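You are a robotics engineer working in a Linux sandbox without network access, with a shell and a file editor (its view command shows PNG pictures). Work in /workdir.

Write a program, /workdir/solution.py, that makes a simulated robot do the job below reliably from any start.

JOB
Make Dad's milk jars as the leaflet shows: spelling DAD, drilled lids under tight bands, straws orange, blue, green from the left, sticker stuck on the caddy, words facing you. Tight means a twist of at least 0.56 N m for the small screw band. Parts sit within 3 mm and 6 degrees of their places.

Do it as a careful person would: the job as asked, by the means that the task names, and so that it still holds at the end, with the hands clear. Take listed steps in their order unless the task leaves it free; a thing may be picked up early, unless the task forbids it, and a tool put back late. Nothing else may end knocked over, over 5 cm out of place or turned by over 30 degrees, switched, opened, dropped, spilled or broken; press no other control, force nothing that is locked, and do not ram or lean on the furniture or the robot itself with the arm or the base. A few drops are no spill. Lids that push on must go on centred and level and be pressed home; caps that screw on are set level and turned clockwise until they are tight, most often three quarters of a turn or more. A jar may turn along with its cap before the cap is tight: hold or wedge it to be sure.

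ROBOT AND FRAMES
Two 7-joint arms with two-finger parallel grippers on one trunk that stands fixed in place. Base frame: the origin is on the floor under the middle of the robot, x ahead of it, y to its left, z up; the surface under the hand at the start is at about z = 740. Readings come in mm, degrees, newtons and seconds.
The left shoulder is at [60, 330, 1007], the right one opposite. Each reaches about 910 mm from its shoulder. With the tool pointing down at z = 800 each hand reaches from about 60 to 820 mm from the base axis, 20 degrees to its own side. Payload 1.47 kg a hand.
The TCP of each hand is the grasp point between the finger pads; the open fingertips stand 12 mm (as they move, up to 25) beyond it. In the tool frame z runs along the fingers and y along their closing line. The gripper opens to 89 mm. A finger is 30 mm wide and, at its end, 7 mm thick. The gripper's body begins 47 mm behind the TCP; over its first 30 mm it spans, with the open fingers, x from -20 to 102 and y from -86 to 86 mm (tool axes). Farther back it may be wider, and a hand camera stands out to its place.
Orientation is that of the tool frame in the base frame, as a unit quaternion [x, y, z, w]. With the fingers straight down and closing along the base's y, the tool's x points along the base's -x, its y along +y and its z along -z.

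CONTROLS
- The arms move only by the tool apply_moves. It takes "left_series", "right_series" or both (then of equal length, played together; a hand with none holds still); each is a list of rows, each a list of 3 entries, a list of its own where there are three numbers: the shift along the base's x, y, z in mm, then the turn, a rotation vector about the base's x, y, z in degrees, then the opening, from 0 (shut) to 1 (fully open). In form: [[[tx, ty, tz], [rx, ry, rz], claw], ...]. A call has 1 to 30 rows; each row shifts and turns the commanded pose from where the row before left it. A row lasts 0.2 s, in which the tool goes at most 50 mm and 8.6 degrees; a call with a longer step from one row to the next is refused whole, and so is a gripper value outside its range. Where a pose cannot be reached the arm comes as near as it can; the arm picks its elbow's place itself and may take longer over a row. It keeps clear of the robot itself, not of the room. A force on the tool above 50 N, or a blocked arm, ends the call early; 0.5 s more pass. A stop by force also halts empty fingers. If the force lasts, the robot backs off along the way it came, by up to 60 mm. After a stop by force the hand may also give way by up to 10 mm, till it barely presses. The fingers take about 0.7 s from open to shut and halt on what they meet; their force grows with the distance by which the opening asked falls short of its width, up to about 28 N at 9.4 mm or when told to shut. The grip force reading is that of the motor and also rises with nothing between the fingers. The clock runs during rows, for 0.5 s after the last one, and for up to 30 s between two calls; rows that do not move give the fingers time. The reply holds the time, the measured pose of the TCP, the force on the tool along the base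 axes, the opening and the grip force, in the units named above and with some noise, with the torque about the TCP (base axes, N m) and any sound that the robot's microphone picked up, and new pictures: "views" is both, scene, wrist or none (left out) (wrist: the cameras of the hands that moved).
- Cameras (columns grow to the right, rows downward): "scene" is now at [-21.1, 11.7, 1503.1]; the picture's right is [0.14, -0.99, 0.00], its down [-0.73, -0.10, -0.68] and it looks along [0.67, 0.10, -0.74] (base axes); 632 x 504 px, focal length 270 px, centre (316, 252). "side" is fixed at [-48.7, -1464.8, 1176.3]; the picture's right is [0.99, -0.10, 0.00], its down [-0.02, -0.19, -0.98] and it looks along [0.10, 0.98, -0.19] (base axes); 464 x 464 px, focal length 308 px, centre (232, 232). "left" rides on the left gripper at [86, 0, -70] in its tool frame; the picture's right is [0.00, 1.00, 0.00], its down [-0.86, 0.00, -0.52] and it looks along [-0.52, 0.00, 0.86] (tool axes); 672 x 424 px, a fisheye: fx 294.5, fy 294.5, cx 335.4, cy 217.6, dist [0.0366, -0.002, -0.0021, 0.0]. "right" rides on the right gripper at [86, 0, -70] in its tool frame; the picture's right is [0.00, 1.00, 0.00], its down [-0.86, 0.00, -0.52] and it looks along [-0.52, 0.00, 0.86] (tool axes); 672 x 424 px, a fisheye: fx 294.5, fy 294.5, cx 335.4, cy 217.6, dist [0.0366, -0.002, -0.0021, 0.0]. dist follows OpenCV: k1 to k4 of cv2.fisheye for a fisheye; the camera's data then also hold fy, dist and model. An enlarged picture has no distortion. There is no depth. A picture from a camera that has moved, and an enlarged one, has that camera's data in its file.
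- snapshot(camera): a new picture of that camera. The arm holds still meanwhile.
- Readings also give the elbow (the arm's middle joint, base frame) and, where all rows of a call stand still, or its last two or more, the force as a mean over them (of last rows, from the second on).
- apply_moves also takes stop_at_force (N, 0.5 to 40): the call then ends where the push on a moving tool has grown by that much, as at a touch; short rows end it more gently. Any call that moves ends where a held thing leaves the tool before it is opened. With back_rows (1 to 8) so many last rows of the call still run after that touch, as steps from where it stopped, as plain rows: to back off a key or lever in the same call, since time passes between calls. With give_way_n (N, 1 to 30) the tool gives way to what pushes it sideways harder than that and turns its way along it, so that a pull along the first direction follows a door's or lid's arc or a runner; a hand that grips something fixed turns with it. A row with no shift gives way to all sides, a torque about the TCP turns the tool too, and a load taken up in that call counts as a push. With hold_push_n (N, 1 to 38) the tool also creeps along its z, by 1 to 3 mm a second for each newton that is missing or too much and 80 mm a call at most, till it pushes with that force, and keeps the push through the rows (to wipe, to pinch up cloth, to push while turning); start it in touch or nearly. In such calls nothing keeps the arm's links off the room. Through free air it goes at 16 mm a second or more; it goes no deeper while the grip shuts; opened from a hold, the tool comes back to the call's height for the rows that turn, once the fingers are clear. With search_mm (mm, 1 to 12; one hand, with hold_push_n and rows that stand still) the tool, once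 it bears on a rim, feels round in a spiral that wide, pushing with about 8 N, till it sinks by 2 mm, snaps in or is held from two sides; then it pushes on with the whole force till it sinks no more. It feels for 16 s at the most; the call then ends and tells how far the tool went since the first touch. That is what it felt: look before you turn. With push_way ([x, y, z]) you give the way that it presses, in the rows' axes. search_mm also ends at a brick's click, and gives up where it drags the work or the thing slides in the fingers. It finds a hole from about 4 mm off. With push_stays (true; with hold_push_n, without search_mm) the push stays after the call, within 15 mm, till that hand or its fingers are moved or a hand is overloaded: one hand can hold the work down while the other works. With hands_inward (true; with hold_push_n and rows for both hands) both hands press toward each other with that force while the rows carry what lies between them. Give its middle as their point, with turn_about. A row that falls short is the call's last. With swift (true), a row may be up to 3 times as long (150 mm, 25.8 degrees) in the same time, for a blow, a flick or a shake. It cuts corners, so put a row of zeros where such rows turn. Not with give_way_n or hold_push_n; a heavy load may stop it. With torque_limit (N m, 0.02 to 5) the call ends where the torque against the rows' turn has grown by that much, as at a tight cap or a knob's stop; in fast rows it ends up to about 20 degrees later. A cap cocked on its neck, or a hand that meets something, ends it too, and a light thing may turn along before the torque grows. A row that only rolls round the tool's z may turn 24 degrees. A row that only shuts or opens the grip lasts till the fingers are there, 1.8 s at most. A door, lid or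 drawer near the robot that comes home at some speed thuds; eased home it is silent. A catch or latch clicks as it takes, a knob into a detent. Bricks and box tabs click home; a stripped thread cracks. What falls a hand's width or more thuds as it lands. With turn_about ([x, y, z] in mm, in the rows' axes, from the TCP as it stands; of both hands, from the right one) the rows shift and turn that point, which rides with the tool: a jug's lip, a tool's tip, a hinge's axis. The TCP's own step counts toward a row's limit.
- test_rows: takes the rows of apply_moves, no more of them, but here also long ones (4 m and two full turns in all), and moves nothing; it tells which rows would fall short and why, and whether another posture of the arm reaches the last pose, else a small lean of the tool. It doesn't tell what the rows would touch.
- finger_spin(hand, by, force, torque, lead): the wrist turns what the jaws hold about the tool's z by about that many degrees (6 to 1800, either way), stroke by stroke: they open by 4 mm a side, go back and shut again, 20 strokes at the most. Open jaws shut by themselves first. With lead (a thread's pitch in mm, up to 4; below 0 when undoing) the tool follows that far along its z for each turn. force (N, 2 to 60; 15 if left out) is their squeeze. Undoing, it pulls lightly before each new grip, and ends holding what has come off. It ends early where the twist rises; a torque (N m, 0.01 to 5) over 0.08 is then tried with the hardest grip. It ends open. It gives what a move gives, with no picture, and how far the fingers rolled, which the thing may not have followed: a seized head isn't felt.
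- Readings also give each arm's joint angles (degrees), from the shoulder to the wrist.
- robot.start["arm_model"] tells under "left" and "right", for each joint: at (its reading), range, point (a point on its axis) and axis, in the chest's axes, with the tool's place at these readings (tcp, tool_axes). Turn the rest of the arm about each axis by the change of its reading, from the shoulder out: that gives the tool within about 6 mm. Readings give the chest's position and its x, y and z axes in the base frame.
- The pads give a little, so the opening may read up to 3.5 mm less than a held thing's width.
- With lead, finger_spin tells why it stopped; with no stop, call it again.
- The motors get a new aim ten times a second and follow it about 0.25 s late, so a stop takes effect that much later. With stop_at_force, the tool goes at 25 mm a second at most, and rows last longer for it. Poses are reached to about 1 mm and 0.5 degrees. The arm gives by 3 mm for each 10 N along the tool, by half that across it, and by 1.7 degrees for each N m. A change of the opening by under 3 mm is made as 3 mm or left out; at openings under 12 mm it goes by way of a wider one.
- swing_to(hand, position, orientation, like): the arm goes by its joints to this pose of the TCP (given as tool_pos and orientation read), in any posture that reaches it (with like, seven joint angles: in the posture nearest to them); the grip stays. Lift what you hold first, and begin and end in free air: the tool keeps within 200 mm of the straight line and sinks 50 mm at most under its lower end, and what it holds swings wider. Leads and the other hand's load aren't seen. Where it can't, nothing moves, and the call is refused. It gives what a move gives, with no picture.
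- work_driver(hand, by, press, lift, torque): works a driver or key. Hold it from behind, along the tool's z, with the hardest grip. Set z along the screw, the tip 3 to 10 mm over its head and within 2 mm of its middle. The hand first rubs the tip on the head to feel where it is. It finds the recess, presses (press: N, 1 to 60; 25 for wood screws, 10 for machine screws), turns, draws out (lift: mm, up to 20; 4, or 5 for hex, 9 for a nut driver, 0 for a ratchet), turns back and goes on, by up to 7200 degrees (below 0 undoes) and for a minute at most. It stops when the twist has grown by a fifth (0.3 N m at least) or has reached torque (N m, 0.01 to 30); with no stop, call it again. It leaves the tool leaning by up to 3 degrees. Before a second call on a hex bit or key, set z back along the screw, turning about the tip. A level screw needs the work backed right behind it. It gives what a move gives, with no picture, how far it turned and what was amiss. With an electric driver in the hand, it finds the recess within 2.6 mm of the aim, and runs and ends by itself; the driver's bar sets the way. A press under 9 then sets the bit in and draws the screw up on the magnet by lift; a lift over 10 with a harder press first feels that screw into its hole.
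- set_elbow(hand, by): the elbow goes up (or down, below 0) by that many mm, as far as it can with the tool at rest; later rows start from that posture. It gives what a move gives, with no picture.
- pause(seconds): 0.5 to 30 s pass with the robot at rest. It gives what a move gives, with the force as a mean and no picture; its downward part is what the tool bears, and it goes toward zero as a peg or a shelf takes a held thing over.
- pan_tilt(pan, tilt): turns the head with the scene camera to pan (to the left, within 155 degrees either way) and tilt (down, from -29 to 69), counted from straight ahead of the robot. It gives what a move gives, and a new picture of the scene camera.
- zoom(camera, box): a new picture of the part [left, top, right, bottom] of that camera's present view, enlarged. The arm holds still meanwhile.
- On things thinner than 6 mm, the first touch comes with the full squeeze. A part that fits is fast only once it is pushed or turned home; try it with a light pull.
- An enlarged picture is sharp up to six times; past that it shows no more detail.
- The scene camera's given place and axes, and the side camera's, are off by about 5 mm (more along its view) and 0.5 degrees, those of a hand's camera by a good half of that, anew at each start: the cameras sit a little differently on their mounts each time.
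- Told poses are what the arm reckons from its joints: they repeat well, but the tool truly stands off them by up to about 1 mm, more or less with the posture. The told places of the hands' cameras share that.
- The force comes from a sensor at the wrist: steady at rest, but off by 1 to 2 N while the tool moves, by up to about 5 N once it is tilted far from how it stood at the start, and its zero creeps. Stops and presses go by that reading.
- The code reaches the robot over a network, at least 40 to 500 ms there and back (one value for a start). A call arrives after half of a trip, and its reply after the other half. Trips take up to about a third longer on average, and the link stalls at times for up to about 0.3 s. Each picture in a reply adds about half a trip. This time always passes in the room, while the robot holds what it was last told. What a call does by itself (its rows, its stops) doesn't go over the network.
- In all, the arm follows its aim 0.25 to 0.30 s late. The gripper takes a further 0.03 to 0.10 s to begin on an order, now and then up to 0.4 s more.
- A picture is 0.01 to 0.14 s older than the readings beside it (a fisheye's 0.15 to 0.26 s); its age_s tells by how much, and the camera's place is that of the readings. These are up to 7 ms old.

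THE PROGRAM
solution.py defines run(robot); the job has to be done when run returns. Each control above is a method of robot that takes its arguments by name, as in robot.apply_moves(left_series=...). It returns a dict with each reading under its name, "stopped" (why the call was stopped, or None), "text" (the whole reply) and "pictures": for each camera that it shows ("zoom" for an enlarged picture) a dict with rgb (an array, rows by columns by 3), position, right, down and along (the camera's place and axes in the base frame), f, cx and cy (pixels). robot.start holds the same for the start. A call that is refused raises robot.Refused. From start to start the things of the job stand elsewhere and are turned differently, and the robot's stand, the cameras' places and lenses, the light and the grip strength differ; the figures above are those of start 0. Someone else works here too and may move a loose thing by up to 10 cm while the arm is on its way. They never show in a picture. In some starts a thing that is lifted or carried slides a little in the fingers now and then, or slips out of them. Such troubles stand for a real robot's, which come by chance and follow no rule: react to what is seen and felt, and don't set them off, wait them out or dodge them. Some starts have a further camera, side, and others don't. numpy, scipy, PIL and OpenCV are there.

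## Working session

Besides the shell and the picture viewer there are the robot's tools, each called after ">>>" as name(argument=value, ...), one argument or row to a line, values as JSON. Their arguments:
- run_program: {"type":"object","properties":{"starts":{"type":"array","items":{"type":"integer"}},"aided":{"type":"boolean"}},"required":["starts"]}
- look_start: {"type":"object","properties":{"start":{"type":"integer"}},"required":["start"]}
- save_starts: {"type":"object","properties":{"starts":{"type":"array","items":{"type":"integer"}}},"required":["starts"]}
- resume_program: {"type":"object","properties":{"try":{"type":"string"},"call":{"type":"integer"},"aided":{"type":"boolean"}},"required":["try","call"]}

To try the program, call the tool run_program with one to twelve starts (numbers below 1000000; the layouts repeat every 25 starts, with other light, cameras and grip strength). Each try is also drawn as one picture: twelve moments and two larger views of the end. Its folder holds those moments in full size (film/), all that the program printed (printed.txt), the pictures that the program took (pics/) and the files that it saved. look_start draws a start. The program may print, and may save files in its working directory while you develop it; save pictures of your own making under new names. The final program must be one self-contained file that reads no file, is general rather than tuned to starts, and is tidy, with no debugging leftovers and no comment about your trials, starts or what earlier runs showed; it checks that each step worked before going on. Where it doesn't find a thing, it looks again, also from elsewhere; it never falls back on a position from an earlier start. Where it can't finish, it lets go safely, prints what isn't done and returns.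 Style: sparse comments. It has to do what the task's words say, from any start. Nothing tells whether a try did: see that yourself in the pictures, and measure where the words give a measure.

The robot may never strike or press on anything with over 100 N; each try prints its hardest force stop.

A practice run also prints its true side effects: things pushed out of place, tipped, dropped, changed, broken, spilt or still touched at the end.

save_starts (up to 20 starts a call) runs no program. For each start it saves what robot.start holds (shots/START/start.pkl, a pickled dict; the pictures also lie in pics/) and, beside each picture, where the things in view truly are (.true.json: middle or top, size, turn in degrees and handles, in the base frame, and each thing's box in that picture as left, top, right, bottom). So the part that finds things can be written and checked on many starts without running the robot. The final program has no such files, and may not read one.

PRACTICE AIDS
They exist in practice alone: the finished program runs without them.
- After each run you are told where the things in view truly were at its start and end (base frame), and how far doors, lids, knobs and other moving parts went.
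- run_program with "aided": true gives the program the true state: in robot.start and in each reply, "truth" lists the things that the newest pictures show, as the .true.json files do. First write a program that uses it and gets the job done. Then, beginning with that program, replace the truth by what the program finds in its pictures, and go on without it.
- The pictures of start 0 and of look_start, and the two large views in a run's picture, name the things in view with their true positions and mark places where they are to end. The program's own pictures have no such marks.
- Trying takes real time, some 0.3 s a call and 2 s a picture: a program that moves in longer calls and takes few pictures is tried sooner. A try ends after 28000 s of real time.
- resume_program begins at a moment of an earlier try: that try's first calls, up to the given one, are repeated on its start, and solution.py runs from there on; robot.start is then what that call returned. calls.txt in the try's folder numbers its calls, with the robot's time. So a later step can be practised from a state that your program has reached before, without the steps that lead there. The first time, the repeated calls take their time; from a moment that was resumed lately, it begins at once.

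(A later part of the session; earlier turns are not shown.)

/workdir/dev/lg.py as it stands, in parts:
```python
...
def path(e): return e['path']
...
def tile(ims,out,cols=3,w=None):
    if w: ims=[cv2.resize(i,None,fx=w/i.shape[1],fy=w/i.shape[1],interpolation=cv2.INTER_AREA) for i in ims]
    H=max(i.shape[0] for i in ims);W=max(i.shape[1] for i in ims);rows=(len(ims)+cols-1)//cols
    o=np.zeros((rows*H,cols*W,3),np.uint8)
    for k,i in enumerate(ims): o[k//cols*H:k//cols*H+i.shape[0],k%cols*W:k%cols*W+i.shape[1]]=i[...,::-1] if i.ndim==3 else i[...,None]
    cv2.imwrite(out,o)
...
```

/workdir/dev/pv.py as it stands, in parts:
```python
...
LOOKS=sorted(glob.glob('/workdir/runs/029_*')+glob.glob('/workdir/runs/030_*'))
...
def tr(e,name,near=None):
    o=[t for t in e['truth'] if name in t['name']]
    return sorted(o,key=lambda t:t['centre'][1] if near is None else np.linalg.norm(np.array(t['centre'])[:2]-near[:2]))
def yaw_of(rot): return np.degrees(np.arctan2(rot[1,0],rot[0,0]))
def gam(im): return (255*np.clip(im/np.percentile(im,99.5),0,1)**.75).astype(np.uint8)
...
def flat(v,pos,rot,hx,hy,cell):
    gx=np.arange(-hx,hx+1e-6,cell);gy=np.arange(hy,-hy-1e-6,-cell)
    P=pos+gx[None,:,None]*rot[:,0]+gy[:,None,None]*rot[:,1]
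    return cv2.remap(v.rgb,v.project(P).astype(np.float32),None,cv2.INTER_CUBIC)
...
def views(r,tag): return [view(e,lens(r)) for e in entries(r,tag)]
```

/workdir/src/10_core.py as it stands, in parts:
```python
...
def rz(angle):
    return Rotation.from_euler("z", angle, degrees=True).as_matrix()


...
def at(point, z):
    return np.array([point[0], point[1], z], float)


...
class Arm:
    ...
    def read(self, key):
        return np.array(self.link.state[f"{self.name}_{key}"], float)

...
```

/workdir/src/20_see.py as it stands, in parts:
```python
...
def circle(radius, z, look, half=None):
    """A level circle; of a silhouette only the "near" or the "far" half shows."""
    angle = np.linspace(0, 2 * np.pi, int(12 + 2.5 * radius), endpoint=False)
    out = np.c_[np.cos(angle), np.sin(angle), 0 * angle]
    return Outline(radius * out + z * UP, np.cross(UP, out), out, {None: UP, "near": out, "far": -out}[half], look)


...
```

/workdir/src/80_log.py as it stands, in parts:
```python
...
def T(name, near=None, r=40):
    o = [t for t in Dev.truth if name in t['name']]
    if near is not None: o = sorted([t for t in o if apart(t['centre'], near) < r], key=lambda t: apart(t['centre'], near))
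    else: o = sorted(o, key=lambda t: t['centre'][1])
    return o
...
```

```bash
cd /workdir && cat dev/a1.py; cat dev/pv.py
```

```text
def run(robot):
    link=Link(robot);L=Arm(link,'left');R=Arm(link,'right');MULTI=os.getcwd().endswith(('start2','start6'))
    def look(a,tag,p=None,r=None):
        Dev.tag=tag;return a.look(None if p is None else np.array(p,float),r)
    known=[]
    def world(tag):
        Dev.tag='world';link.picture('scene')
        for t in Dev.truth:
            if 'yaw' not in t or 'leaflet' in t['name'] or 'board' in t['name']: continue
            if not any(k['name']==t['name'] and np.linalg.norm(np.array(k['centre'])-t['centre'])<3 and abs(wrap(k['yaw']-t['yaw']))<8 for k in known):
                known.append(t)
                if tag!='first': say('  NEW',tag,t['name'],ts(t))
    def held(a,name,tag):
        t=T(name,a.pos,70)
        t=sorted(t,key=lambda t:np.linalg.norm(a.pos-t['centre']))
        if not t: say(tag,'NOT SEEN gap',a.gap);return None
        t=t[0];say(tag,'in hand',(a.rot.T@(t['centre']-a.pos)).round(1),'yaw',round(wrap(t['yaw']-a.heading)),'tilt',t['tilt'],'gap',a.gap,a.read('gripper_force'))
        return t
    def xy(t): return np.array(t['centre'],float)
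    known+=[t for t in robot.start['truth'] if 'yaw' in t]
    L.park();R.park();Dev.tag='head';H=Head(link);world('first')
    for y in(330,0,-330): look(H,'survey',[630,y,780],260)
    world('parked');allt=list(Dev.truth)
    jars=T('mason');lids=T('lid');lids=[t for t in lids if 'drilled' in t['name']];bands=T('band');st=T('sticker')[0];straws=T('straw')
    ymid=(xy(lids[1])[1]+xy(jars[1])[1])/2
    for a in(L,R):
        a.move([440,300*a.sign,1000],down(90*a.sign),gap=FULL_GAP);look(a,'fingers',a.pos+a.rot@[0,0,5],75);look(a,'fingers_whole')
    L.park()
    # caddy
    for tr in range(3):
        world('caddy0');c=T('caddy')[0];yaw=c['yaw']
        if abs(wrap(yaw+90))<3 and apart(xy(c),[440,ymid])<10: break
        for k in range(3):
            yaw=c['yaw'];g=xy(c)+34*way(yaw-90);hf=90 if abs(wrap(yaw+180-R.bearing(g)))<150 else -90
            hp=yaw+90+hf
            R.move(R.within_reach(at(g+30*way(hp),900)),down(hp),gap=82);look(R,'caddy');look(R,'caddy',at(xy(c),774),135)
            c2=T('caddy')[0]
            if apart(xy(c2),xy(c))<3: break
            c=c2;say('MOVED caddy',ts(c))
        R.settle(at(g,815),down(hp),1);look(R,'caddy_low');say(ts(T('caddy')[0]))
        if R.move(at(g,778),stop_at_force=6): sh(R,'HIT');R.move(at(g,900));continue
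        R.grip(0);sh(R,'caddy');R.move(at(g,798),step=10)
        e=np.array([406,ymid,798.])
        try:
            R.move(e,step=30);R.move(e,down(hf));look(R,'caddy_held');held(R,'caddy','caddy')
        except Trouble as x: say('TROUBLE',x);world('drop')
        R.move(at(e,770),stop_at_force=5);sh(R,'down');R.grip(82);R.move(at(e,900))
    R.move([440,ymid-50,930],down(90),gap=FULL_GAP);look(R,'caddy_placed');look(R,'caddy_placed',[440,ymid,774],135)
    c=T('caddy')[0];C=xy(c);cy=c['yaw']+90;say('caddy',ts(c))
    def on(u,v,z): return at(C+u*way(cy+90)+v*way(cy),z)
    # sticker
    world('st0');st=T('sticker')[0];S=at(xy(st),786.5);sy=st['yaw']+90
    R.swing(at(S-[80,0,0],930),-90)
    if MULTI:
        for dp,hd in[([0,0,50],-90),([0,0,50],0),([0,0,50],90),([0,-70,90],90),([-70,0,90],0),([0,70,90],-90),([0,0,140],-90)]:
            R.settle(S+dp,down(hd));look(R,'multi',S,60)
        R.move(at(S-[80,0,0],930),down(-90))
    RS=leaning(sy,68,-90)
    R.move(S+[-70,40,90],RS,gap=24);look(R,'sticker');look(R,'sticker',S,60);world('st1');st=T('sticker')[0];S=at(xy(st),786.5)
    RL=leaning(sy-65,35,0);pl=at(S+7*way(sy)+72*way(sy+90),746)-RL[:,2]*24.3
    R.move(S+[-90,0,40])
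    L.move([450,S[1]+330,950],down(-65),gap=0);L.move(pl+[0,0,80],RL);L.settle(pl+[0,0,14],RL,1)
    L.move(pl-[0,0,5],stop_at_force=4);sh(L,'tray');L.shift(rows=5,hold_push_n=18,push_way=(-.35*way(L.bearing(L.pos))-UP).tolist(),push_stays=True);sh(L,'tray')
    R.move(S+[-75,10,55]);look(R,'sticker2',S,60);look(L,'sticker_left');world('st2');st=T('sticker')[0];S=at(xy(st),786.5);say('sticker',ts(st))
    p=at(S-7.5*way(sy),787.5)-RS[:,2]*24.5
    R.settle(p-20*way(sy),RS);R.move(p,stop_at_force=5);sh(R,'pinch');R.grip(0);sh(R,'pinch')
    R.shift([0,0,14],rows=7);R.shift([0,0,26],rows=5);sh(R,'peeled');look(L,'sticker_held_left');look(R,'sticker_held_right');world('st3');s=held(R,'sticker','sticker')
    off=R.pos-xy(s)
    L.move(L.pos+[0,0,100]);L.move([450,max(ymid+200,L.pos[1]),950],down(-60))
    RS=leaning(cy,68,-90);tg=on(0,-34+1.3,781)
    R.move(tg+off+[0,0,50],RS,step=25);R.settle(tg+off+[0,0,4],RS)
    L.move(on(150,0,930),down(90));L.move(on(-40,-20,890));look(L,'lay');look(L,'lay',tg,65);held(R,'sticker','sticker');look(H,'lay_head',tg,70);s=held(R,'sticker','sticker')
    off=R.pos-xy(s) if np.linalg.norm(R.pos-xy(s)-off)>2 else off
    R.settle(tg+off,RS);sh(R,'lay')
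    RL=leaning(cy,-10,90);pl=on(0,-20,774)-RL[:,2]*24.3
    L.move(pl+[0,0,40],RL);L.settle(pl+[0,0,14],RL);look(L,'pin',tg,65);L.move(pl-[0,0,3],stop_at_force=2);sh(L,'pin')
    L.shift(rows=3,hold_push_n=8,push_way=[0,0,-1],push_stays=True);R.grip(6);R.shift(-21*way(cy),rows=7);sh(R,'out')
    R.move(R.pos+[-10,-120,120]);R.park()
    L.move(pl+[0,0,20]);L.move(on(0,-34,815),down(90))
    for u in(0,28,-28):
        L.move(on(u,-34,806));L.move(on(u,-34,790),stop_at_force=3);L.shift(rows=8,hold_push_n=25);L.move(on(u,-34,806))
    L.move(on(-30,-20,890),gap=FULL_GAP);look(L,'stuck',tg,65);say('sticker',ts(T('sticker')[0]),'want',on(0,-34,774),cy-90)
    if MULTI:
        S=on(0,-34,774)
        for dp,hd in[([0,0,50],90),([0,0,50],0),([0,0,50],-90),([0,70,90],-90),([-70,0,90],0),([0,-70,90],90),([0,0,140],90)]:
            L.settle(S+dp,down(hd));look(L,'multi',S,60)
    L.move(on(50,0,930),down(90));look(L,'caddy_placed');look(L,'caddy_placed',on(0,0,774),135)
    # jars
    L.swing(np.array([540,ymid+270,990.]),135);look(L,'jars');world('j0');jars=sorted(T('mason'),key=lambda t:t['centre'][1])
    for i,(j,u) in enumerate(zip(jars,(0,-74,74))):
      for tr in range(3):
        J=xy(j);n=j['yaw']-90
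        for hd in([150] if i<2 else[135,45,-45,-135]):
            L.move(at(J+30*way(n if i<2 else hd),875),down(hd),gap=FULL_GAP);look(L,'jar%d'%i,at(J,800),65)
        t=T('mason',J,130)
        if not t or apart(xy(t[0]),J)>3:
            world('MOVED jar');j=[t for t in T('mason') if all(apart(xy(t),xy(o))>5 for o in jars if o is not j) and t['centre'][2]<797][0];jars[i]=j;continue
        hf=90 if abs(wrap(n-90))<155 else -90;hp=n-hf
        L.settle(at(J,875),down(hp),gap=70);look(L,'jar_over',at(J,800),65);t=T('mason',J,130)
        if not t or apart(xy(t[0]),J)>3:
            world('MOVED jar late');j=[t for t in T('mason') if all(apart(xy(t),xy(o))>5 for o in jars if o is not j) and t['centre'][2]<797][0];jars[i]=j;continue
        z0=j['foot_top_z'][0]
        if L.move(at(J,z0+70),stop_at_force=5): sh(L,'HIT');world('hit');return
        L.grip(0);sh(L,'jar')
        try:
            L.move(at(J,856),step=15);look(L,'jar_held',at(J,840),65);held(L,'mason','jar')
            L.move([455,min(J[1],ymid+260),856],step=20);L.move(None,down(hf+cy))
            world('jar carried');c=T('caddy')[0];C=xy(c);cy=c['yaw']+90
            L.move(at(L.pos,856 if u==0 else 856))
            P=on(u,26,856)
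            if u<=0 and i>0: L.move(on(160,-50,856),step=20);L.move(on(u,-50,856),step=20)
            L.settle(P,down(hf+cy),step=20)
        except Trouble as x: say('TROUBLE',x);world('drop');return
        look(L,'pocket');look(L,'pocket',on(u,0,774),110);look(H,'pocket_head',on(u,0,790),70);t=held(L,'mason','jar')
        if t is None or L.gap<40: world('drop');return
        d=at(xy(t)-L.pos,0)
        if np.linalg.norm(d)>1.5: L.settle(P-d,down(hf+cy))
        L.move(at(L.pos,810),stop_at_force=4);sh(L,'in')
        if L.pos[2]>830: L.shift(rows=5,hold_push_n=6,search_mm=5);sh(L,'search');L.move(at(L.pos,810),stop_at_force=4);sh(L,'in')
        L.grip(70);L.move(at(L.pos,885));world('jar in');break
    L.park();look(H,'jars_done',on(0,0,800),140);jars=T('mason')
    # lids
    R.swing(np.array([590,ymid-290,960.]),90);R.grip(FULL_GAP);look(R,'tray');lids=[t for t in T('drilled')];bands=T('band')
    def fetch(name,t,gap,z):
        for tr in range(3):
            X=xy(t);R.move(R.within_reach(at(X,880)),down(90),gap=gap);R.settle(R.within_reach(at(X,810)),down(90));look(R,name,at(X,760),42);o=T(name,X,130)
            if o and apart(xy(o[0]),X)<3: break
            world('MOVED '+name);t=T(name,X,130)[0]
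        if R.move(at(X,z),stop_at_force=5): sh(R,'HIT');world('hit')
        R.grip(0);sh(R,name);R.move(at(X,800),step=10);look(R,name+'_held',R.pos-[0,0,20],42);held(R,name,name)
        R.move(R.within_reach(at(X-[40,0,0],890)),step=25)
    for j,t in zip(jars[::-1],lids[::-1]):
        J=xy(j);R.move(at(J,900),down(90),gap=FULL_GAP);look(R,'mouth',at(J,847),45)
        try:
            fetch('drilled',t,64,779);R.move(at(J,890),step=30);R.settle(at(J,878),down(90))
        except Trouble as x: say('TROUBLE',x);world('drop');return
        look(R,'lid_over',at(J,850),42);o=held(R,'drilled','lid')
        if o is None or R.gap<40: world('drop');return
        d=at(xy(o)-R.pos,0)
        if np.linalg.norm(d)>1.5: R.settle(at(J,878)-d,down(90))
        R.move(at(R.pos,860),stop_at_force=2);sh(R,'lid on');R.grip(64);R.move(at(J,890));look(R,'lid_on',at(J,849),42);say(ts(T('drilled',J)[0]),'jar',ts(T('mason',J)[0]))
    R.park();world('lids')
    c=T('caddy')[0];C=xy(c);cy=c['yaw']+90;jars=T('mason')
    RL=leaning(cy-85,55,90);pl=on(101,-48,774)-RL[:,2]*24.3+[0,0,6]
    L.move(pl+[0,150,130],down(5),gap=0);L.move(pl+[0,100,80],RL);L.settle(pl+[0,0,12],RL,1);L.move(pl-[0,0,12],stop_at_force=2)
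    L.shift(rows=8,hold_push_n=15,push_way=(-.25*way(L.bearing(L.pos))-UP).tolist(),push_stays=True);sh(L,'hold');look(L,'holding')
    for j,t in zip(jars[::-1],bands[::-1]):
        J=xy(j)
        try:
            R.swing(np.array([590,ymid-290,940.]),90)
            fetch('band',t,68,771.5);R.move(at(J,895),step=30);R.settle(at(J,881),down(90))
        except Trouble as x: say('TROUBLE',x);world('drop');return
        look(R,'band_over',at(J,855),42);o=held(R,'band','band')
        if o is None or R.gap<40: world('drop');return
        J=xy(T('drilled',J)[0]);d=at(xy(o)-R.pos,0)
        P=at(J,878)-(d if np.linalg.norm(d)>1.5 else 0)
        for k in range(7):
            R.settle(P,down(90),.4);R.move(at(P,860),stop_at_force=3);sh(R,'band touch')
            if R.pos[2]<870: break
            R.shift(rows=3);t0=R.read('torque');R.shift([0,0,-1.5],rows=1);R.shift(rows=3);t1=R.read('torque')-t0;sh(R,'  pushed');look(R,'band_rim',at(J,855),42)
            e=np.array([-t1[1],t1[0],0]);say('  contact dir',e,ts(T('band',J)[0]),ts(T('drilled',J)[0]));P=at(R.pos,878)+.8*e/np.linalg.norm(e)
            R.move(at(R.pos,878))
        r=link.call('finger_spin',hand='right',by=720,force=20,torque=.8,lead=4);say(r['text'].split('\n')[-3:]);R.grip(0);tq=[]
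        for k in range(8):
            R.shift(turn=-2);tq.append(float(R.read('torque')[2]))
            if tq[-1]>.45: break
        say(tq);R.move(None,down(R.heading+6));R.grip(66);R.move(at(J,900));look(R,'band_on',at(J,850),42);say(ts(T('band',J)[0]),'jar',ts(T('mason',J)[0]))
    R.park();L.move(L.pos+[0,10,25]);L.move(L.pos+[0,120,100]);L.park();world('bands');look(H,'bands_done',on(0,0,800),140);jars=T('mason');straws=T('straw')
    # straws
    L.swing(np.array([620,ymid+340,990.]),135);L.grip(FULL_GAP);look(L,'straws')
    RT=leaning(-45,15,180)
    for j,t in zip(jars[::-1],[straws[0],straws[2],straws[1]]):
        J=xy(j);X=xy(t)
        try:
            L.move(at(X-[50,0,0],960),RT,gap=30);L.settle(at(X,912)-24.5*RT[:,2],RT);look(L,'straw',at(X,860),70);o=T('straw',X,130)
            if not o or apart(xy(o[0]),X)>3: world('MOVED straw');return
            p=at(X,880)-24.5*RT[:,2]
            L.move(p,stop_at_force=3);L.grip(0);sh(L,'straw');L.move(p+[0,0,45],step=10);L.move(p+[-80,0,110],step=25)
            off=p-at(X,750)
            L.move(at(J,870)+off,step=30);L.settle(at(J,858)+off,RT)
        except Trouble as x: say('TROUBLE',x);world('drop');return
        look(L,'straw_over',at(J,855),35);look(H,'straw_head',at(J,870),60);o=held(L,'straw','straw')
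        if o is None or L.gap<4: world('drop');return
        hit=L.move(at(J,835)+off,stop_at_force=1.5);sh(L,'hole')
        if hit: L.shift(rows=5,hold_push_n=2,search_mm=4);sh(L,'search')
        L.move(at(L.pos,745+off[2]),stop_at_force=1.5);sh(L,'bottom');L.grip(30);L.move(L.pos+[0,0,50]);look(L,'straw_in',at(J,870),60);say([ts(t) for t in T('straw',J)])
    L.park();world('end');look(H,'done',on(0,0,820),150)
# perception dev helpers
import sys,glob,json;sys.path.insert(0,'/workdir/dev')
from lg import *
import lg
for _f in('10_core','20_see','25_things'):
    if os.path.exists('/workdir/src/%s.py'%_f): exec(compile(open('/workdir/src/%s.py'%_f).read(),_f,'exec'))
LOOKS=sorted(glob.glob('/workdir/runs/029_*')+glob.glob('/workdir/runs/030_*'))
def tool(e,h=None):
    h=h or e['cam'];s=e['state'];return np.array(s[h+'_tool_pos']),Rotation.from_quat(s[h+'_orientation']).as_matrix()
def view(e,err=None):
    p=pic(e);v=View(p);v.rgb=p['rgb'];v.e=e
    if err is not None and e['cam'] in err: v.origin=v.origin+tool(e)[1]@err[e['cam']]
    return v
def tr(e,name,near=None):
    o=[t for t in e['truth'] if name in t['name']]
    return sorted(o,key=lambda t:t['centre'][1] if near is None else np.linalg.norm(np.array(t['centre'])[:2]-near[:2]))
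def yaw_of(rot): return np.degrees(np.arctan2(rot[1,0],rot[0,0]))
def gam(im): return (255*np.clip(im/np.percentile(im,99.5),0,1)**.75).astype(np.uint8)
def draw(v,*shapes,k=1,crop=None):
    im=cv2.resize(gam(v.rgb),None,fx=k,fy=k,interpolation=cv2.INTER_CUBIC);P=[]
    for s in shapes:
        for p in v.project(s.seen_from(v.origin).points):
            P.append(p);cv2.circle(im,tuple(np.round(((p+.5)*k-.5)*16).astype(int).clip(-1e5,1e5).astype(int).tolist()),16,(255,0,255),-1,cv2.LINE_AA,4)
    if crop:
        P=np.array(P)*k;a=np.maximum(P.min(0)-crop,0).astype(int);b=(P.max(0)+crop).astype(int);im=im[a[1]:b[1],a[0]:b[0]]
    return im
def flat(v,pos,rot,hx,hy,cell):
    gx=np.arange(-hx,hx+1e-6,cell);gy=np.arange(hy,-hy-1e-6,-cell)
    P=pos+gx[None,:,None]*rot[:,0]+gy[:,None,None]*rot[:,1]
    return cv2.remap(v.rgb,v.project(P).astype(np.float32),None,cv2.INTER_CUBIC)
_err={}
def lens(r):
    if r not in _err:
        _err[r]={}
        for e in entries(r,'fingers'):
            p,R=tool(e);s,d=find_fingers(view(e),p,R,min(FULL_GAP,e['state'][e['cam']+'_finger_gap']));_err[r][e['cam']]=-R.T@d;_err[r][e['cam']+'_s']=s
    return _err[r]
def views(r,tag): return [view(e,lens(r)) for e in entries(r,tag)]
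```

```bash
cd /workdir && cat dev/lg.py dev/c1.py dev/s1.py; cat dev/t3.py; ls runs | tail -30
```

```text
import json,glob,sys,os,cv2,numpy as np
np.set_printoptions(precision=2,suppress=True,linewidth=200)
def entries(run,tag=None):
    out=[]
    if not run.startswith('/'): run='/workdir/runs/'+run
    L=[json.loads(l) for l in open(run+'/log.jsonl')]
    F=sorted([f[:-5] for f in glob.glob(run+'/pics/*.json') if 'true' not in f],key=lambda f:int(os.path.basename(f).split('_')[0]))[-len(L):]
    for e,f in zip(L,F):
        assert f.endswith(e['name']),(f,e['n'])
        e['path']=f
        if tag is None or e['tag']==tag or (tag.endswith('*') and e['tag'].startswith(tag[:-1])):
            e['run']=run;out.append(e)
    return out
def path(e): return e['path']
def pic(e):
    f=path(e);p=json.load(open(f+'.json'));p['rgb']=cv2.imread(f+'.png')[...,::-1].copy();return p
def tile(ims,out,cols=3,w=None):
    if w: ims=[cv2.resize(i,None,fx=w/i.shape[1],fy=w/i.shape[1],interpolation=cv2.INTER_AREA) for i in ims]
    H=max(i.shape[0] for i in ims);W=max(i.shape[1] for i in ims);rows=(len(ims)+cols-1)//cols
    o=np.zeros((rows*H,cols*W,3),np.uint8)
    for k,i in enumerate(ims): o[k//cols*H:k//cols*H+i.shape[0],k%cols*W:k%cols*W+i.shape[1]]=i[...,::-1] if i.ndim==3 else i[...,None]
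    cv2.imwrite(out,o)
if __name__=='__main__':
    run=sys.argv[1];ims=[]
    for t in sys.argv[4:]:
        sel=None
        if ':' in t: t,sel=t.split(':');sel=[int(x) for x in sel.split(',')]
        E=entries(run,t)
        for e in (E if sel is None else [E[i] for i in sel]):
            im=pic(e)['rgb'];im=(255*(im/255.)**.75).astype(np.uint8);cv2.putText(im,'%d %s'%(e['n'],e['tag']),(5,20),0,.7,(255,255,0),2);ims.append(im)
    tile(ims,'/workdir/pics/m.png',int(sys.argv[2]),int(sys.argv[3]))
def run(robot):
    link=Link(robot);Dev.tag='lens';L=Arm(link,'left');R=Arm(link,'right');rng=np.random.default_rng(int(os.getcwd().split('start')[-1]) if os.getcwd().split('start')[-1].isdigit() else 0)
    def look(a,tag,p=None,r=None):
        Dev.tag=tag;return a.look(None if p is None else np.array(p,float),r)
    def xy(t): return np.array(t['centre'],float)
    def off(s=6): return np.r_[rng.normal(0,s,2),0]
    L.park();R.park();Dev.tag='head';H=Head(link);allt=list(Dev.truth)
    jars=T('mason');lids=T('drilled');bands=T('band');st=T('sticker')[0];straws=T('straw');c=T('caddy')[0]
    for y in(330,0,-330): look(H,'survey',[630,y,780],260)
    for a in(L,R):
        a.swing(np.array([390,400*a.sign,950.]),90*a.sign);a.move([390,400*a.sign,830],gap=60);a.shift(rows=2);look(a,'fingers',a.pos+a.rot@[0,0,5],55)
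        a.move([390,400*a.sign,900])
        C=at(xy(c)+26*way(c['yaw']+90)*-1,774);b=a.bearing(C)
        for k in(-135,-45,45,135):
            a.move(at(C,880 if k==-135 else 835),down(b+k))
            if k==-135: a.move(at(C,835))
            a.shift(rows=2);look(a,'spin',C-[0,0,10]-20*way(b+k),90)
        a.move(at(C,900))
        if a is L: a.park()
    yaw=c['yaw'];g=xy(c)+34*way(yaw-90);hf=90 if abs(wrap(yaw+180-R.bearing(g)))<150 else -90;hp=yaw+90+hf
    R.move(R.within_reach(at(g+30*way(hp)+off(),900)),down(hp),gap=82);look(R,'caddy',at(xy(c),774),135);R.settle(at(g,815),down(hp),1);look(R,'caddy_low');R.move(at(g,900))
    S=at(xy(st),786.5);R.swing(at(S-[80,0,0],930),-90)
    R.move(at(S+[0,-10,0]+off(),870));look(R,'sticker_down',S+off(),70)
    R.move(at(S-[80,0,0],930));RS=leaning(st['yaw']+90,68,-90);R.move(S+[-70,40,90]+off(),RS,gap=24);look(R,'sticker',S+off(),70);R.move(S+[-75,10,55]);look(R,'sticker2',S,60);R.move(S+[-70,40,130]);sh(R)
    R.swing(np.array([590,S[1],960.]),90)
    for name,t in(('drilled',lids[0]),('drilled',lids[2]),('band',bands[1]),('band',bands[2])):
        X=xy(t);R.move(R.within_reach(at(X,860)),down(90),gap=FULL_GAP);R.move(R.within_reach(at(X+off(),820)));look(R,name,at(X+off(),760),55)
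    R.move(R.pos+[-100,0,100]);R.park()
    L.swing(np.array([540,xy(jars[1])[1],990.]),135);L.grip(FULL_GAP)
    for i,j in enumerate(jars):
        J=xy(j)
        for hd in([150] if i<2 else[135,45,-45,-135]):
            L.move(at(J+off()+20*way(hd),880),down(hd));look(L,'jar%d'%i,at(J+off(),800),70)
        if i!=1:
            n=j['yaw']-90;hp=n-(90 if abs(wrap(n-90))<155 else -90)
            L.settle(at(J,875),down(hp),gap=70);look(L,'jar_over',at(J,800),65)
    L.move(at(L.pos,960));L.swing(np.array([620,xy(jars[1])[1],990.]),135)
    RT=leaning(-45,15,180)
    for t in straws:
        X=xy(t);L.move(at(X+off()+25*way(135),918)-24.5*RT[:,2],RT,gap=FULL_GAP);look(L,'straw',at(X+off(),850),75)
    L.move(L.pos+[-100,0,40]);L.park();Dev.tag='end';link.picture('scene')
    for t in Dev.truth:
        if 'yaw' in t and not any(k['name']==t['name'] and np.linalg.norm(np.array(k['centre'])-t['centre'])<3 for k in allt): print('MOVED',t)
def run(robot):
    link=Link(robot);L=Arm(link,'left');R=Arm(link,'right');R.opening=0;L.opening=FULL_GAP
    C=np.array([440,68,0.]);cy=0
    def on(u,v,z): return at(C+u*way(cy+90)+v*way(cy),z)
    def st(tag):
        Dev.tag=tag;L.look(on(0,-34,780),65);t=T('sticker');say(tag,ts(t[0]) if t else None,'L',L.pos,L.read('contact_force'),L.read('torque'),'R',R.pos,R.read('contact_force')-[2.7,3.7,-1.2],R.gap)
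    RL=leaning(180,32,180);N=on(0,-51,788.5)
    pl=N+(9-tip_length(44))*RL[:,2]-15*RL[:,0]
    L.move(pl-50*RL[:,2]-4*RL[:,0],RL,gap=44);L.settle(pl-22*RL[:,2]-4*RL[:,0],RL);st('over');sh(L)
    print(L.move(pl-4*RL[:,0],stop_at_force=3));st('down');sh(L)
    print(L.move(pl+2*RL[:,0],stop_at_force=1,step=.5));st('touch')
    R.opening=6;R.shift([0,0,3],rows=2);R.shift(rows=3);st('open')
    for k in range(5):
        R.shift(-3*R.rot[:,2],rows=3);st('out')
    R.shift(-6*way(cy),rows=3);st('out')
    L.shift(-20*RL[:,2]);st('up')
exec(open('/workdir/dev/cal.py').read().split("if __name__")[0])
cal=pickle.load(open('/workdir/dev/cal.pkl','rb'));D=[]
for (r,h),x in cal.items():
    eff=x[:3]+np.cross(np.radians(x[3:]),[-86,0,90]);D.append(lens(r)[h]-eff);print(r[-3:],h[0],'%.2f'%lens(r)[h+'_s'],lens(r)[h],D[-1])
print(np.mean(D,0),np.std(D,0));print(lens('022_start10'),lens('022_start6'))
015_start0
016_start0
017_start0
018_start0
019_start0
020_start1
021_start10
021_start6
022_start10
022_start6
023_start10
024_start10
025_start10
026_start10
027_start10
028_start10
029_start104
029_start112
030_start102
030_start105
030_start107
030_start111
030_start113
030_start114
030_start115
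030_start118
030_start119
030_start120
030_start122
030_start124
```

```bash
cd /workdir && cat > dev/t4.py <<'E'
exec(open('/workdir/dev/pv.py').read())
ims=[]
for r in LOOKS[:12]:
    for v in views(r,'sticker_down'):
        t=tr(v.e,'sticker')[0];S=at(t['centre'],787)
        im=gam(flat(v,S,rz(t['yaw']),50,32,.2))
        for x in range(-40,41,10): cv2.line(im,(250+5*x,0),(250+5*x,8),(255,255,0),1)
        for y in range(-30,31,10): cv2.line(im,(0,160+5*y),(8,160+5*y),(255,255,0),1)
        ims.append(im);print(r[-3:],t)
tile(ims,'pics/m.png',3)
E
python3 dev/t4.py
```

```text
104 {'name': 'speech bubble sticker', 'centre': [570.0, -261.0, 786.0], 'size': [84.0, 38.0, 0.0], 'yaw': -90.0, 'tilt': 0, 'foot_top_z': [786.0, 787.0]}
112 {'name': 'speech bubble sticker', 'centre': [565.0, -368.0, 786.0], 'size': [84.0, 38.0, 0.0], 'yaw': -89.0, 'tilt': 0, 'foot_top_z': [786.0, 787.0]}
102 {'name': 'speech bubble sticker', 'centre': [558.0, -246.0, 786.0], 'size': [84.0, 38.0, 0.0], 'yaw': -91.0, 'tilt': 0, 'foot_top_z': [786.0, 787.0]}
105 {'name': 'speech bubble sticker', 'centre': [555.0, -262.0, 786.0], 'size': [84.0, 38.0, 0.0], 'yaw': -94.0, 'tilt': 0, 'foot_top_z': [786.0, 787.0]}
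107 {'name': 'speech bubble sticker', 'centre': [570.0, -260.0, 786.0], 'size': [84.0, 38.0, 0.0], 'yaw': -90.0, 'tilt': 0, 'foot_top_z': [786.0, 787.0]}
111 {'name': 'speech bubble sticker', 'centre': [571.0, -254.0, 786.0], 'size': [84.0, 38.0, 0.0], 'yaw': -90.0, 'tilt': 0, 'foot_top_z': [786.0, 787.0]}
114 {'name': 'speech bubble sticker', 'centre': [570.0, -261.0, 786.0], 'size': [84.0, 38.0, 0.0], 'yaw': -90.0, 'tilt': 0, 'foot_top_z': [786.0, 787.0]}
115 {'name': 'speech bubble sticker', 'centre': [556.0, -260.0, 786.0], 'size': [84.0, 38.0, 0.0], 'yaw': -92.0, 'tilt': 0, 'foot_top_z': [786.0, 787.0]}
118 {'name': 'speech bubble sticker', 'centre': [570.0, -261.0, 786.0], 'size': [84.0, 38.0, 0.0], 'yaw': -90.0, 'tilt': 0, 'foot_top_z': [786.0, 787.0]}
119 {'name': 'speech bubble sticker', 'centre': [565.0, -351.0, 786.0], 'size': [84.0, 38.0, 0.0], 'yaw': -92.0, 'tilt': 0, 'foot_top_z': [786.0, 787.0]}
120 {'name': 'speech bubble sticker', 'centre': [570.0, -210.0, 786.0], 'size': [84.0, 38.0, 0.0], 'yaw': -90.0, 'tilt': 0, 'foot_top_z': [786.0, 787.0]}
```

View /workdir/pics/m.png

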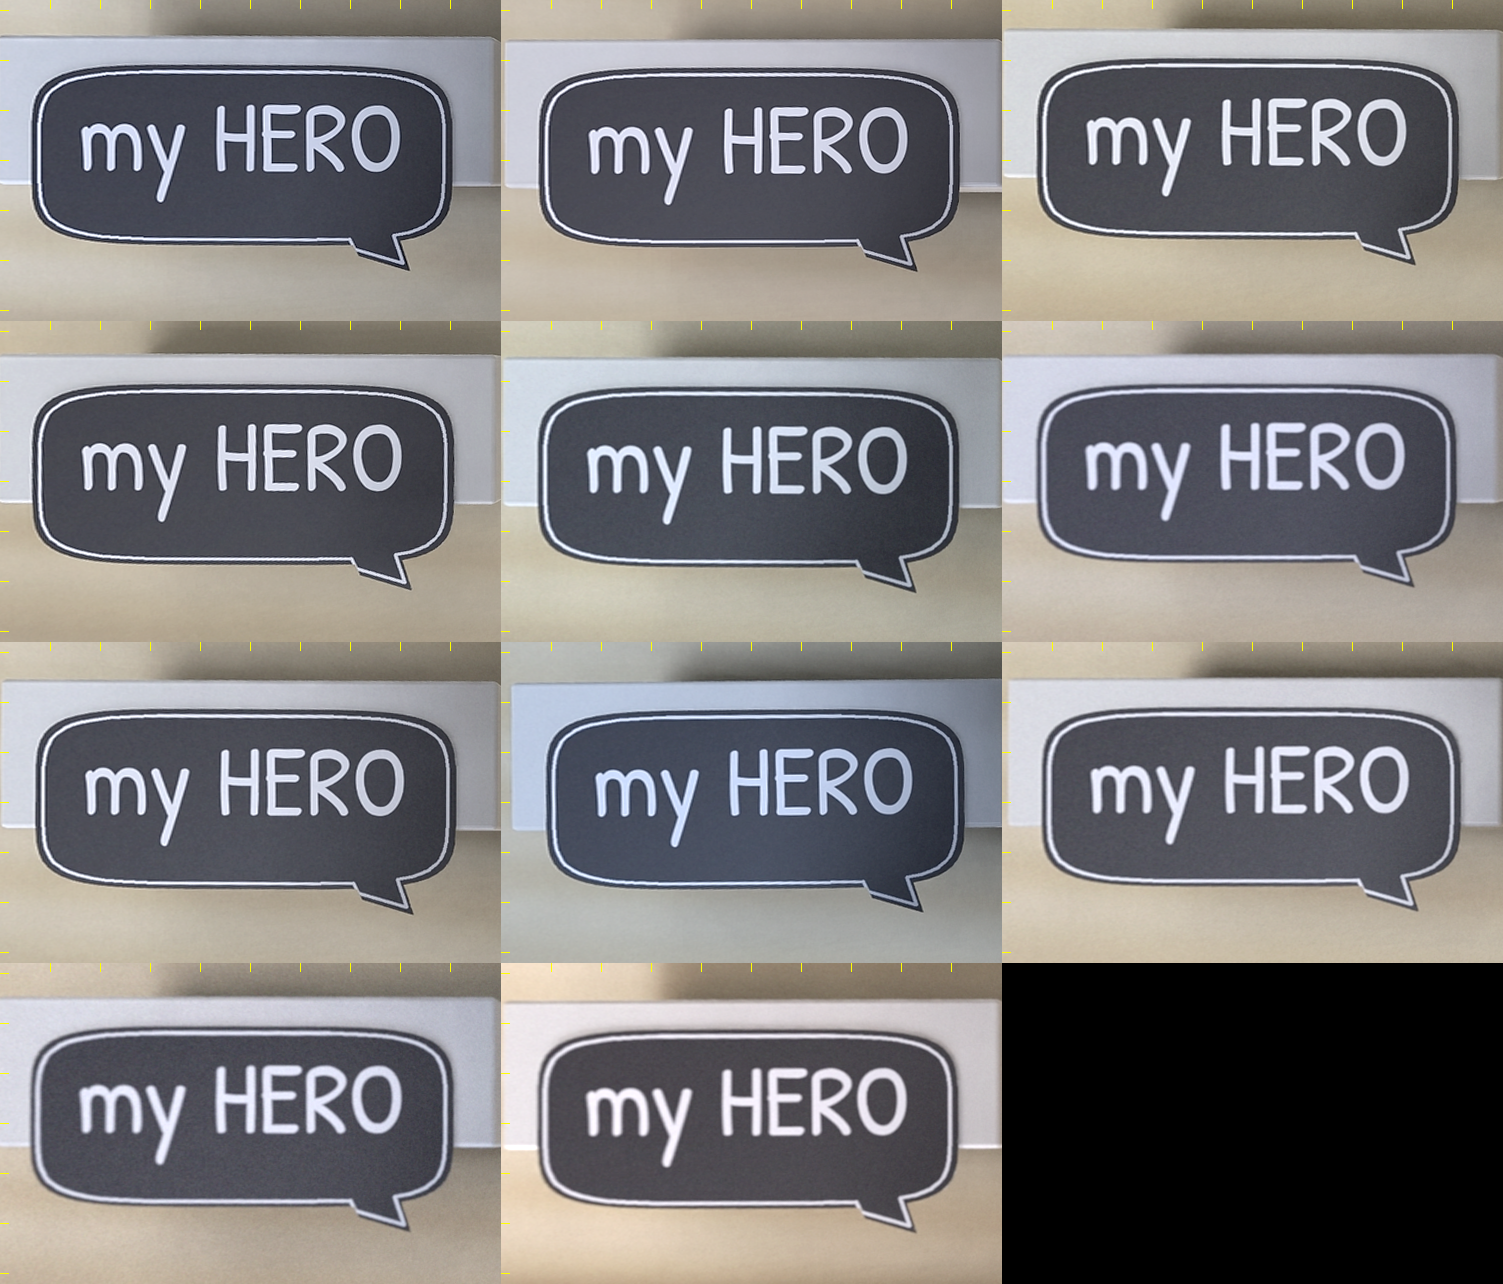

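```bash
cd /workdir && cat > dev/t4.py <<'E'
exec(open('/workdir/dev/pv.py').read())
ims=[]
def body(a,b,n,m=200):
    t=np.linspace(0,2*np.pi,m)
    return np.c_[a*np.sign(np.cos(t))*abs(np.cos(t))**(2/n),b*np.sign(np.sin(t))*abs(np.sin(t))**(2/n)]
O=path(body(42,17.8,4.5),2,DARK)
for r in LOOKS[:12]:
    for v in views(r,'sticker_down'):
        t=tr(v.e,'sticker')[0];S=at(t['centre'],786.5)
        s,p,R=fit(O,[v],S+rz(t['yaw'])@[-1.3,1.3,0],rz(t['yaw']),(5,5,0,0,0,5),2)
        print(s,rz(t['yaw']).T@(p-S),yaw_of(R)-t['yaw'])
        ims.append(gam(flat(v,p,R,48,27,1/16)))
im=np.mean(ims,0).astype(np.uint8)
for x in range(-45,46,5): cv2.line(im,(768+16*x,0),(768+16*x,900),(255,255,0) if x%10==0 else (90,120,0),1);cv2.putText(im,str(x),(770+16*x,12),0,.45,(255,0,0))
for y in range(-25,26,5): cv2.line(im,(0,432-16*y),(1600,432-16*y),(255,255,0) if y%10==0 else (90,120,0),1);cv2.putText(im,str(y),(0,430-16*y),0,.45,(255,0,0))
for p in O.points: cv2.circle(im,(int(round(768+16*p[0])),int(round(432-16*p[1]))),2,(255,0,255),-1)
tile([im],'pics/m.png',1)
E
sed -i 's/^def path(e)/def epath(e)/; s/f=path(e)/f=epath(e)/' dev/lg.py; python3 dev/t4.py; python3 - <<'E'
import json,glob
for f in sorted(glob.glob('/workdir/shots/0/**/*true.json',recursive=True))[:1]:
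    print(f);print(open(f).read()[:3000])
E
```

```text
0.491761845628609 [-1.86  1.51  0.  ] -0.18967560380202997
0.5606341969989533 [-0.52  0.97  0.  ] -0.01129366049737257
0.5934687108291528 [-0.87  2.91  0.  ] -0.6320939504672083
0.5019419985725891 [-1.44  1.81  0.  ] -0.2697467650375529
0.5530838761363537 [-0.56  1.44  0.  ] -0.6135853158229594
0.5945425609025071 [-1.39  1.85  0.  ] -0.14441958437346614
0.5006042811802202 [-1.04  1.07  0.  ] -0.3245967850252498
0.708105824770488 [0.49 0.78 0.  ] 0.5653541134773121
0.5965055376353688 [-0.54  1.38  0.  ] -0.014294444842207099
0.5037055040722358 [-1.37  1.93  0.  ] -0.5987183138136203
0.5261665186899239 [-0.75  1.29  0.  ] -0.29239314760786783
/workdir/shots/0/pics/000_left.true.json
{"time_s": 0.0, "things": [{"name": "oak jar caddy", "centre": [604.0, 34.0, 757.0], "size": [230.0, 132.0, 34.0], "yaw": -88.0, "tilt": 0, "foot_top_z": [740.0, 774.0], "box": [143, 208, 280, 284]}, {"name": "small mason jar", "centre": [590.0, 322.0, 793.0], "size": [54.0, 54.0, 95.0], "yaw": -89.0, "tilt": 0, "foot_top_z": [746.0, 841.0], "box": [359, 225, 398, 286]}, {"name": "small drilled lid", "centre": [659.0, -177.0, 759.0], "size": [47.0, 47.0, 3.0], "yaw": -90.0, "tilt": 0, "foot_top_z": [758.0, 761.0], "box": [121, 257, 140, 275]}, {"name": "striped straw", "centre": [756.0, 306.0, 825.0], "size": [7.0, 7.0, 150.0], "yaw": -89.0, "tilt": 0, "foot_top_z": [750.0, 900.0], "box": [358, 315, 370, 371]}, {"name": "small mason jar", "centre": [607.0, 229.0, 793.0], "size": [54.0, 54.0, 95.0], "yaw": -89.0, "tilt": 0, "foot_top_z": [746.0, 841.0], "box": [301, 233, 337, 295]}, {"name": "small drilled lid", "centre": [658.0, -269.0, 759.0], "size": [47.0, 47.0, 3.0], "yaw": -90.0, "tilt": 0, "foot_top_z": [758.0, 761.0], "box": [92, 255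, 108, 272]}, {"name": "striped straw", "centre": [753.0, 426.0, 825.0], "size": [7.0, 7.0, 150.0], "yaw": -89.0, "tilt": 0, "foot_top_z": [750.0, 900.0], "box": [415, 311, 442, 367]}, {"name": "small mason jar", "centre": [551.0, 434.0, 793.0], "size": [54.0, 54.0, 95.0], "yaw": 120.0, "tilt": 0, "foot_top_z": [746.0, 841.0], "box": [423, 202, 475, 265]}, {"name": "small drilled lid", "centre": [658.0, -361.0, 759.0], "size": [47.0, 47.0, 3.0], "yaw": -90.0, "tilt": 0, "foot_top_z": [758.0, 761.0], "box": [67, 252, 82, 269]}, {"name": "striped straw", "centre": [754.0, 366.0, 825.0], "size": [7.0, 7.0, 150.0], "yaw": -89.0, "tilt": 0, "foot_top_z": [750.0, 900.0], "box": [387, 313, 407, 369]}, {"name": "speech bubble sticker", "centre": [568.0, -252.0, 786.0], "size": [84.0, 38.0, 0.0], "yaw": -90.0, "tilt": 0, "foot_top_z": [786.0, 787.0], "box": [67, 227, 98, 246]}, {"name": "small screw band", "centre": [746.0, -177.0, 753.0], "size": [51.0, 51.0, 14.0], "yaw": -90.0, "tilt": 0, "foot_top_z": [746.0, 760.0], "box": [135, 282, 157, 304]}, {"name": "small screw band", "centre": [745.0, -361.0, 753.0], "size": [51.0, 51.0, 14.0], "yaw": -90.0, "tilt": 0, "foot_top_z": [746.0, 760.0], "box": [81, 275, 101, 296]}, {"name": "small screw band", "centre": [745.0, -269.0, 753.0], "size": [51.0, 51.0, 14.0], "yaw": -90.0, "tilt": 0, "foot_top_z": [746.0, 760.0], "box": [106, 279, 127, 300]}, {"name": "jar tray", "centre": [650.0, 323.0, 760.0], "size": [300.0, 290.0, 40.0], "yaw": -89.0, "tilt": 0, "foot_top_z": [740.0, 780.0], "box": [281, 190, 467, 321]}]}
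```

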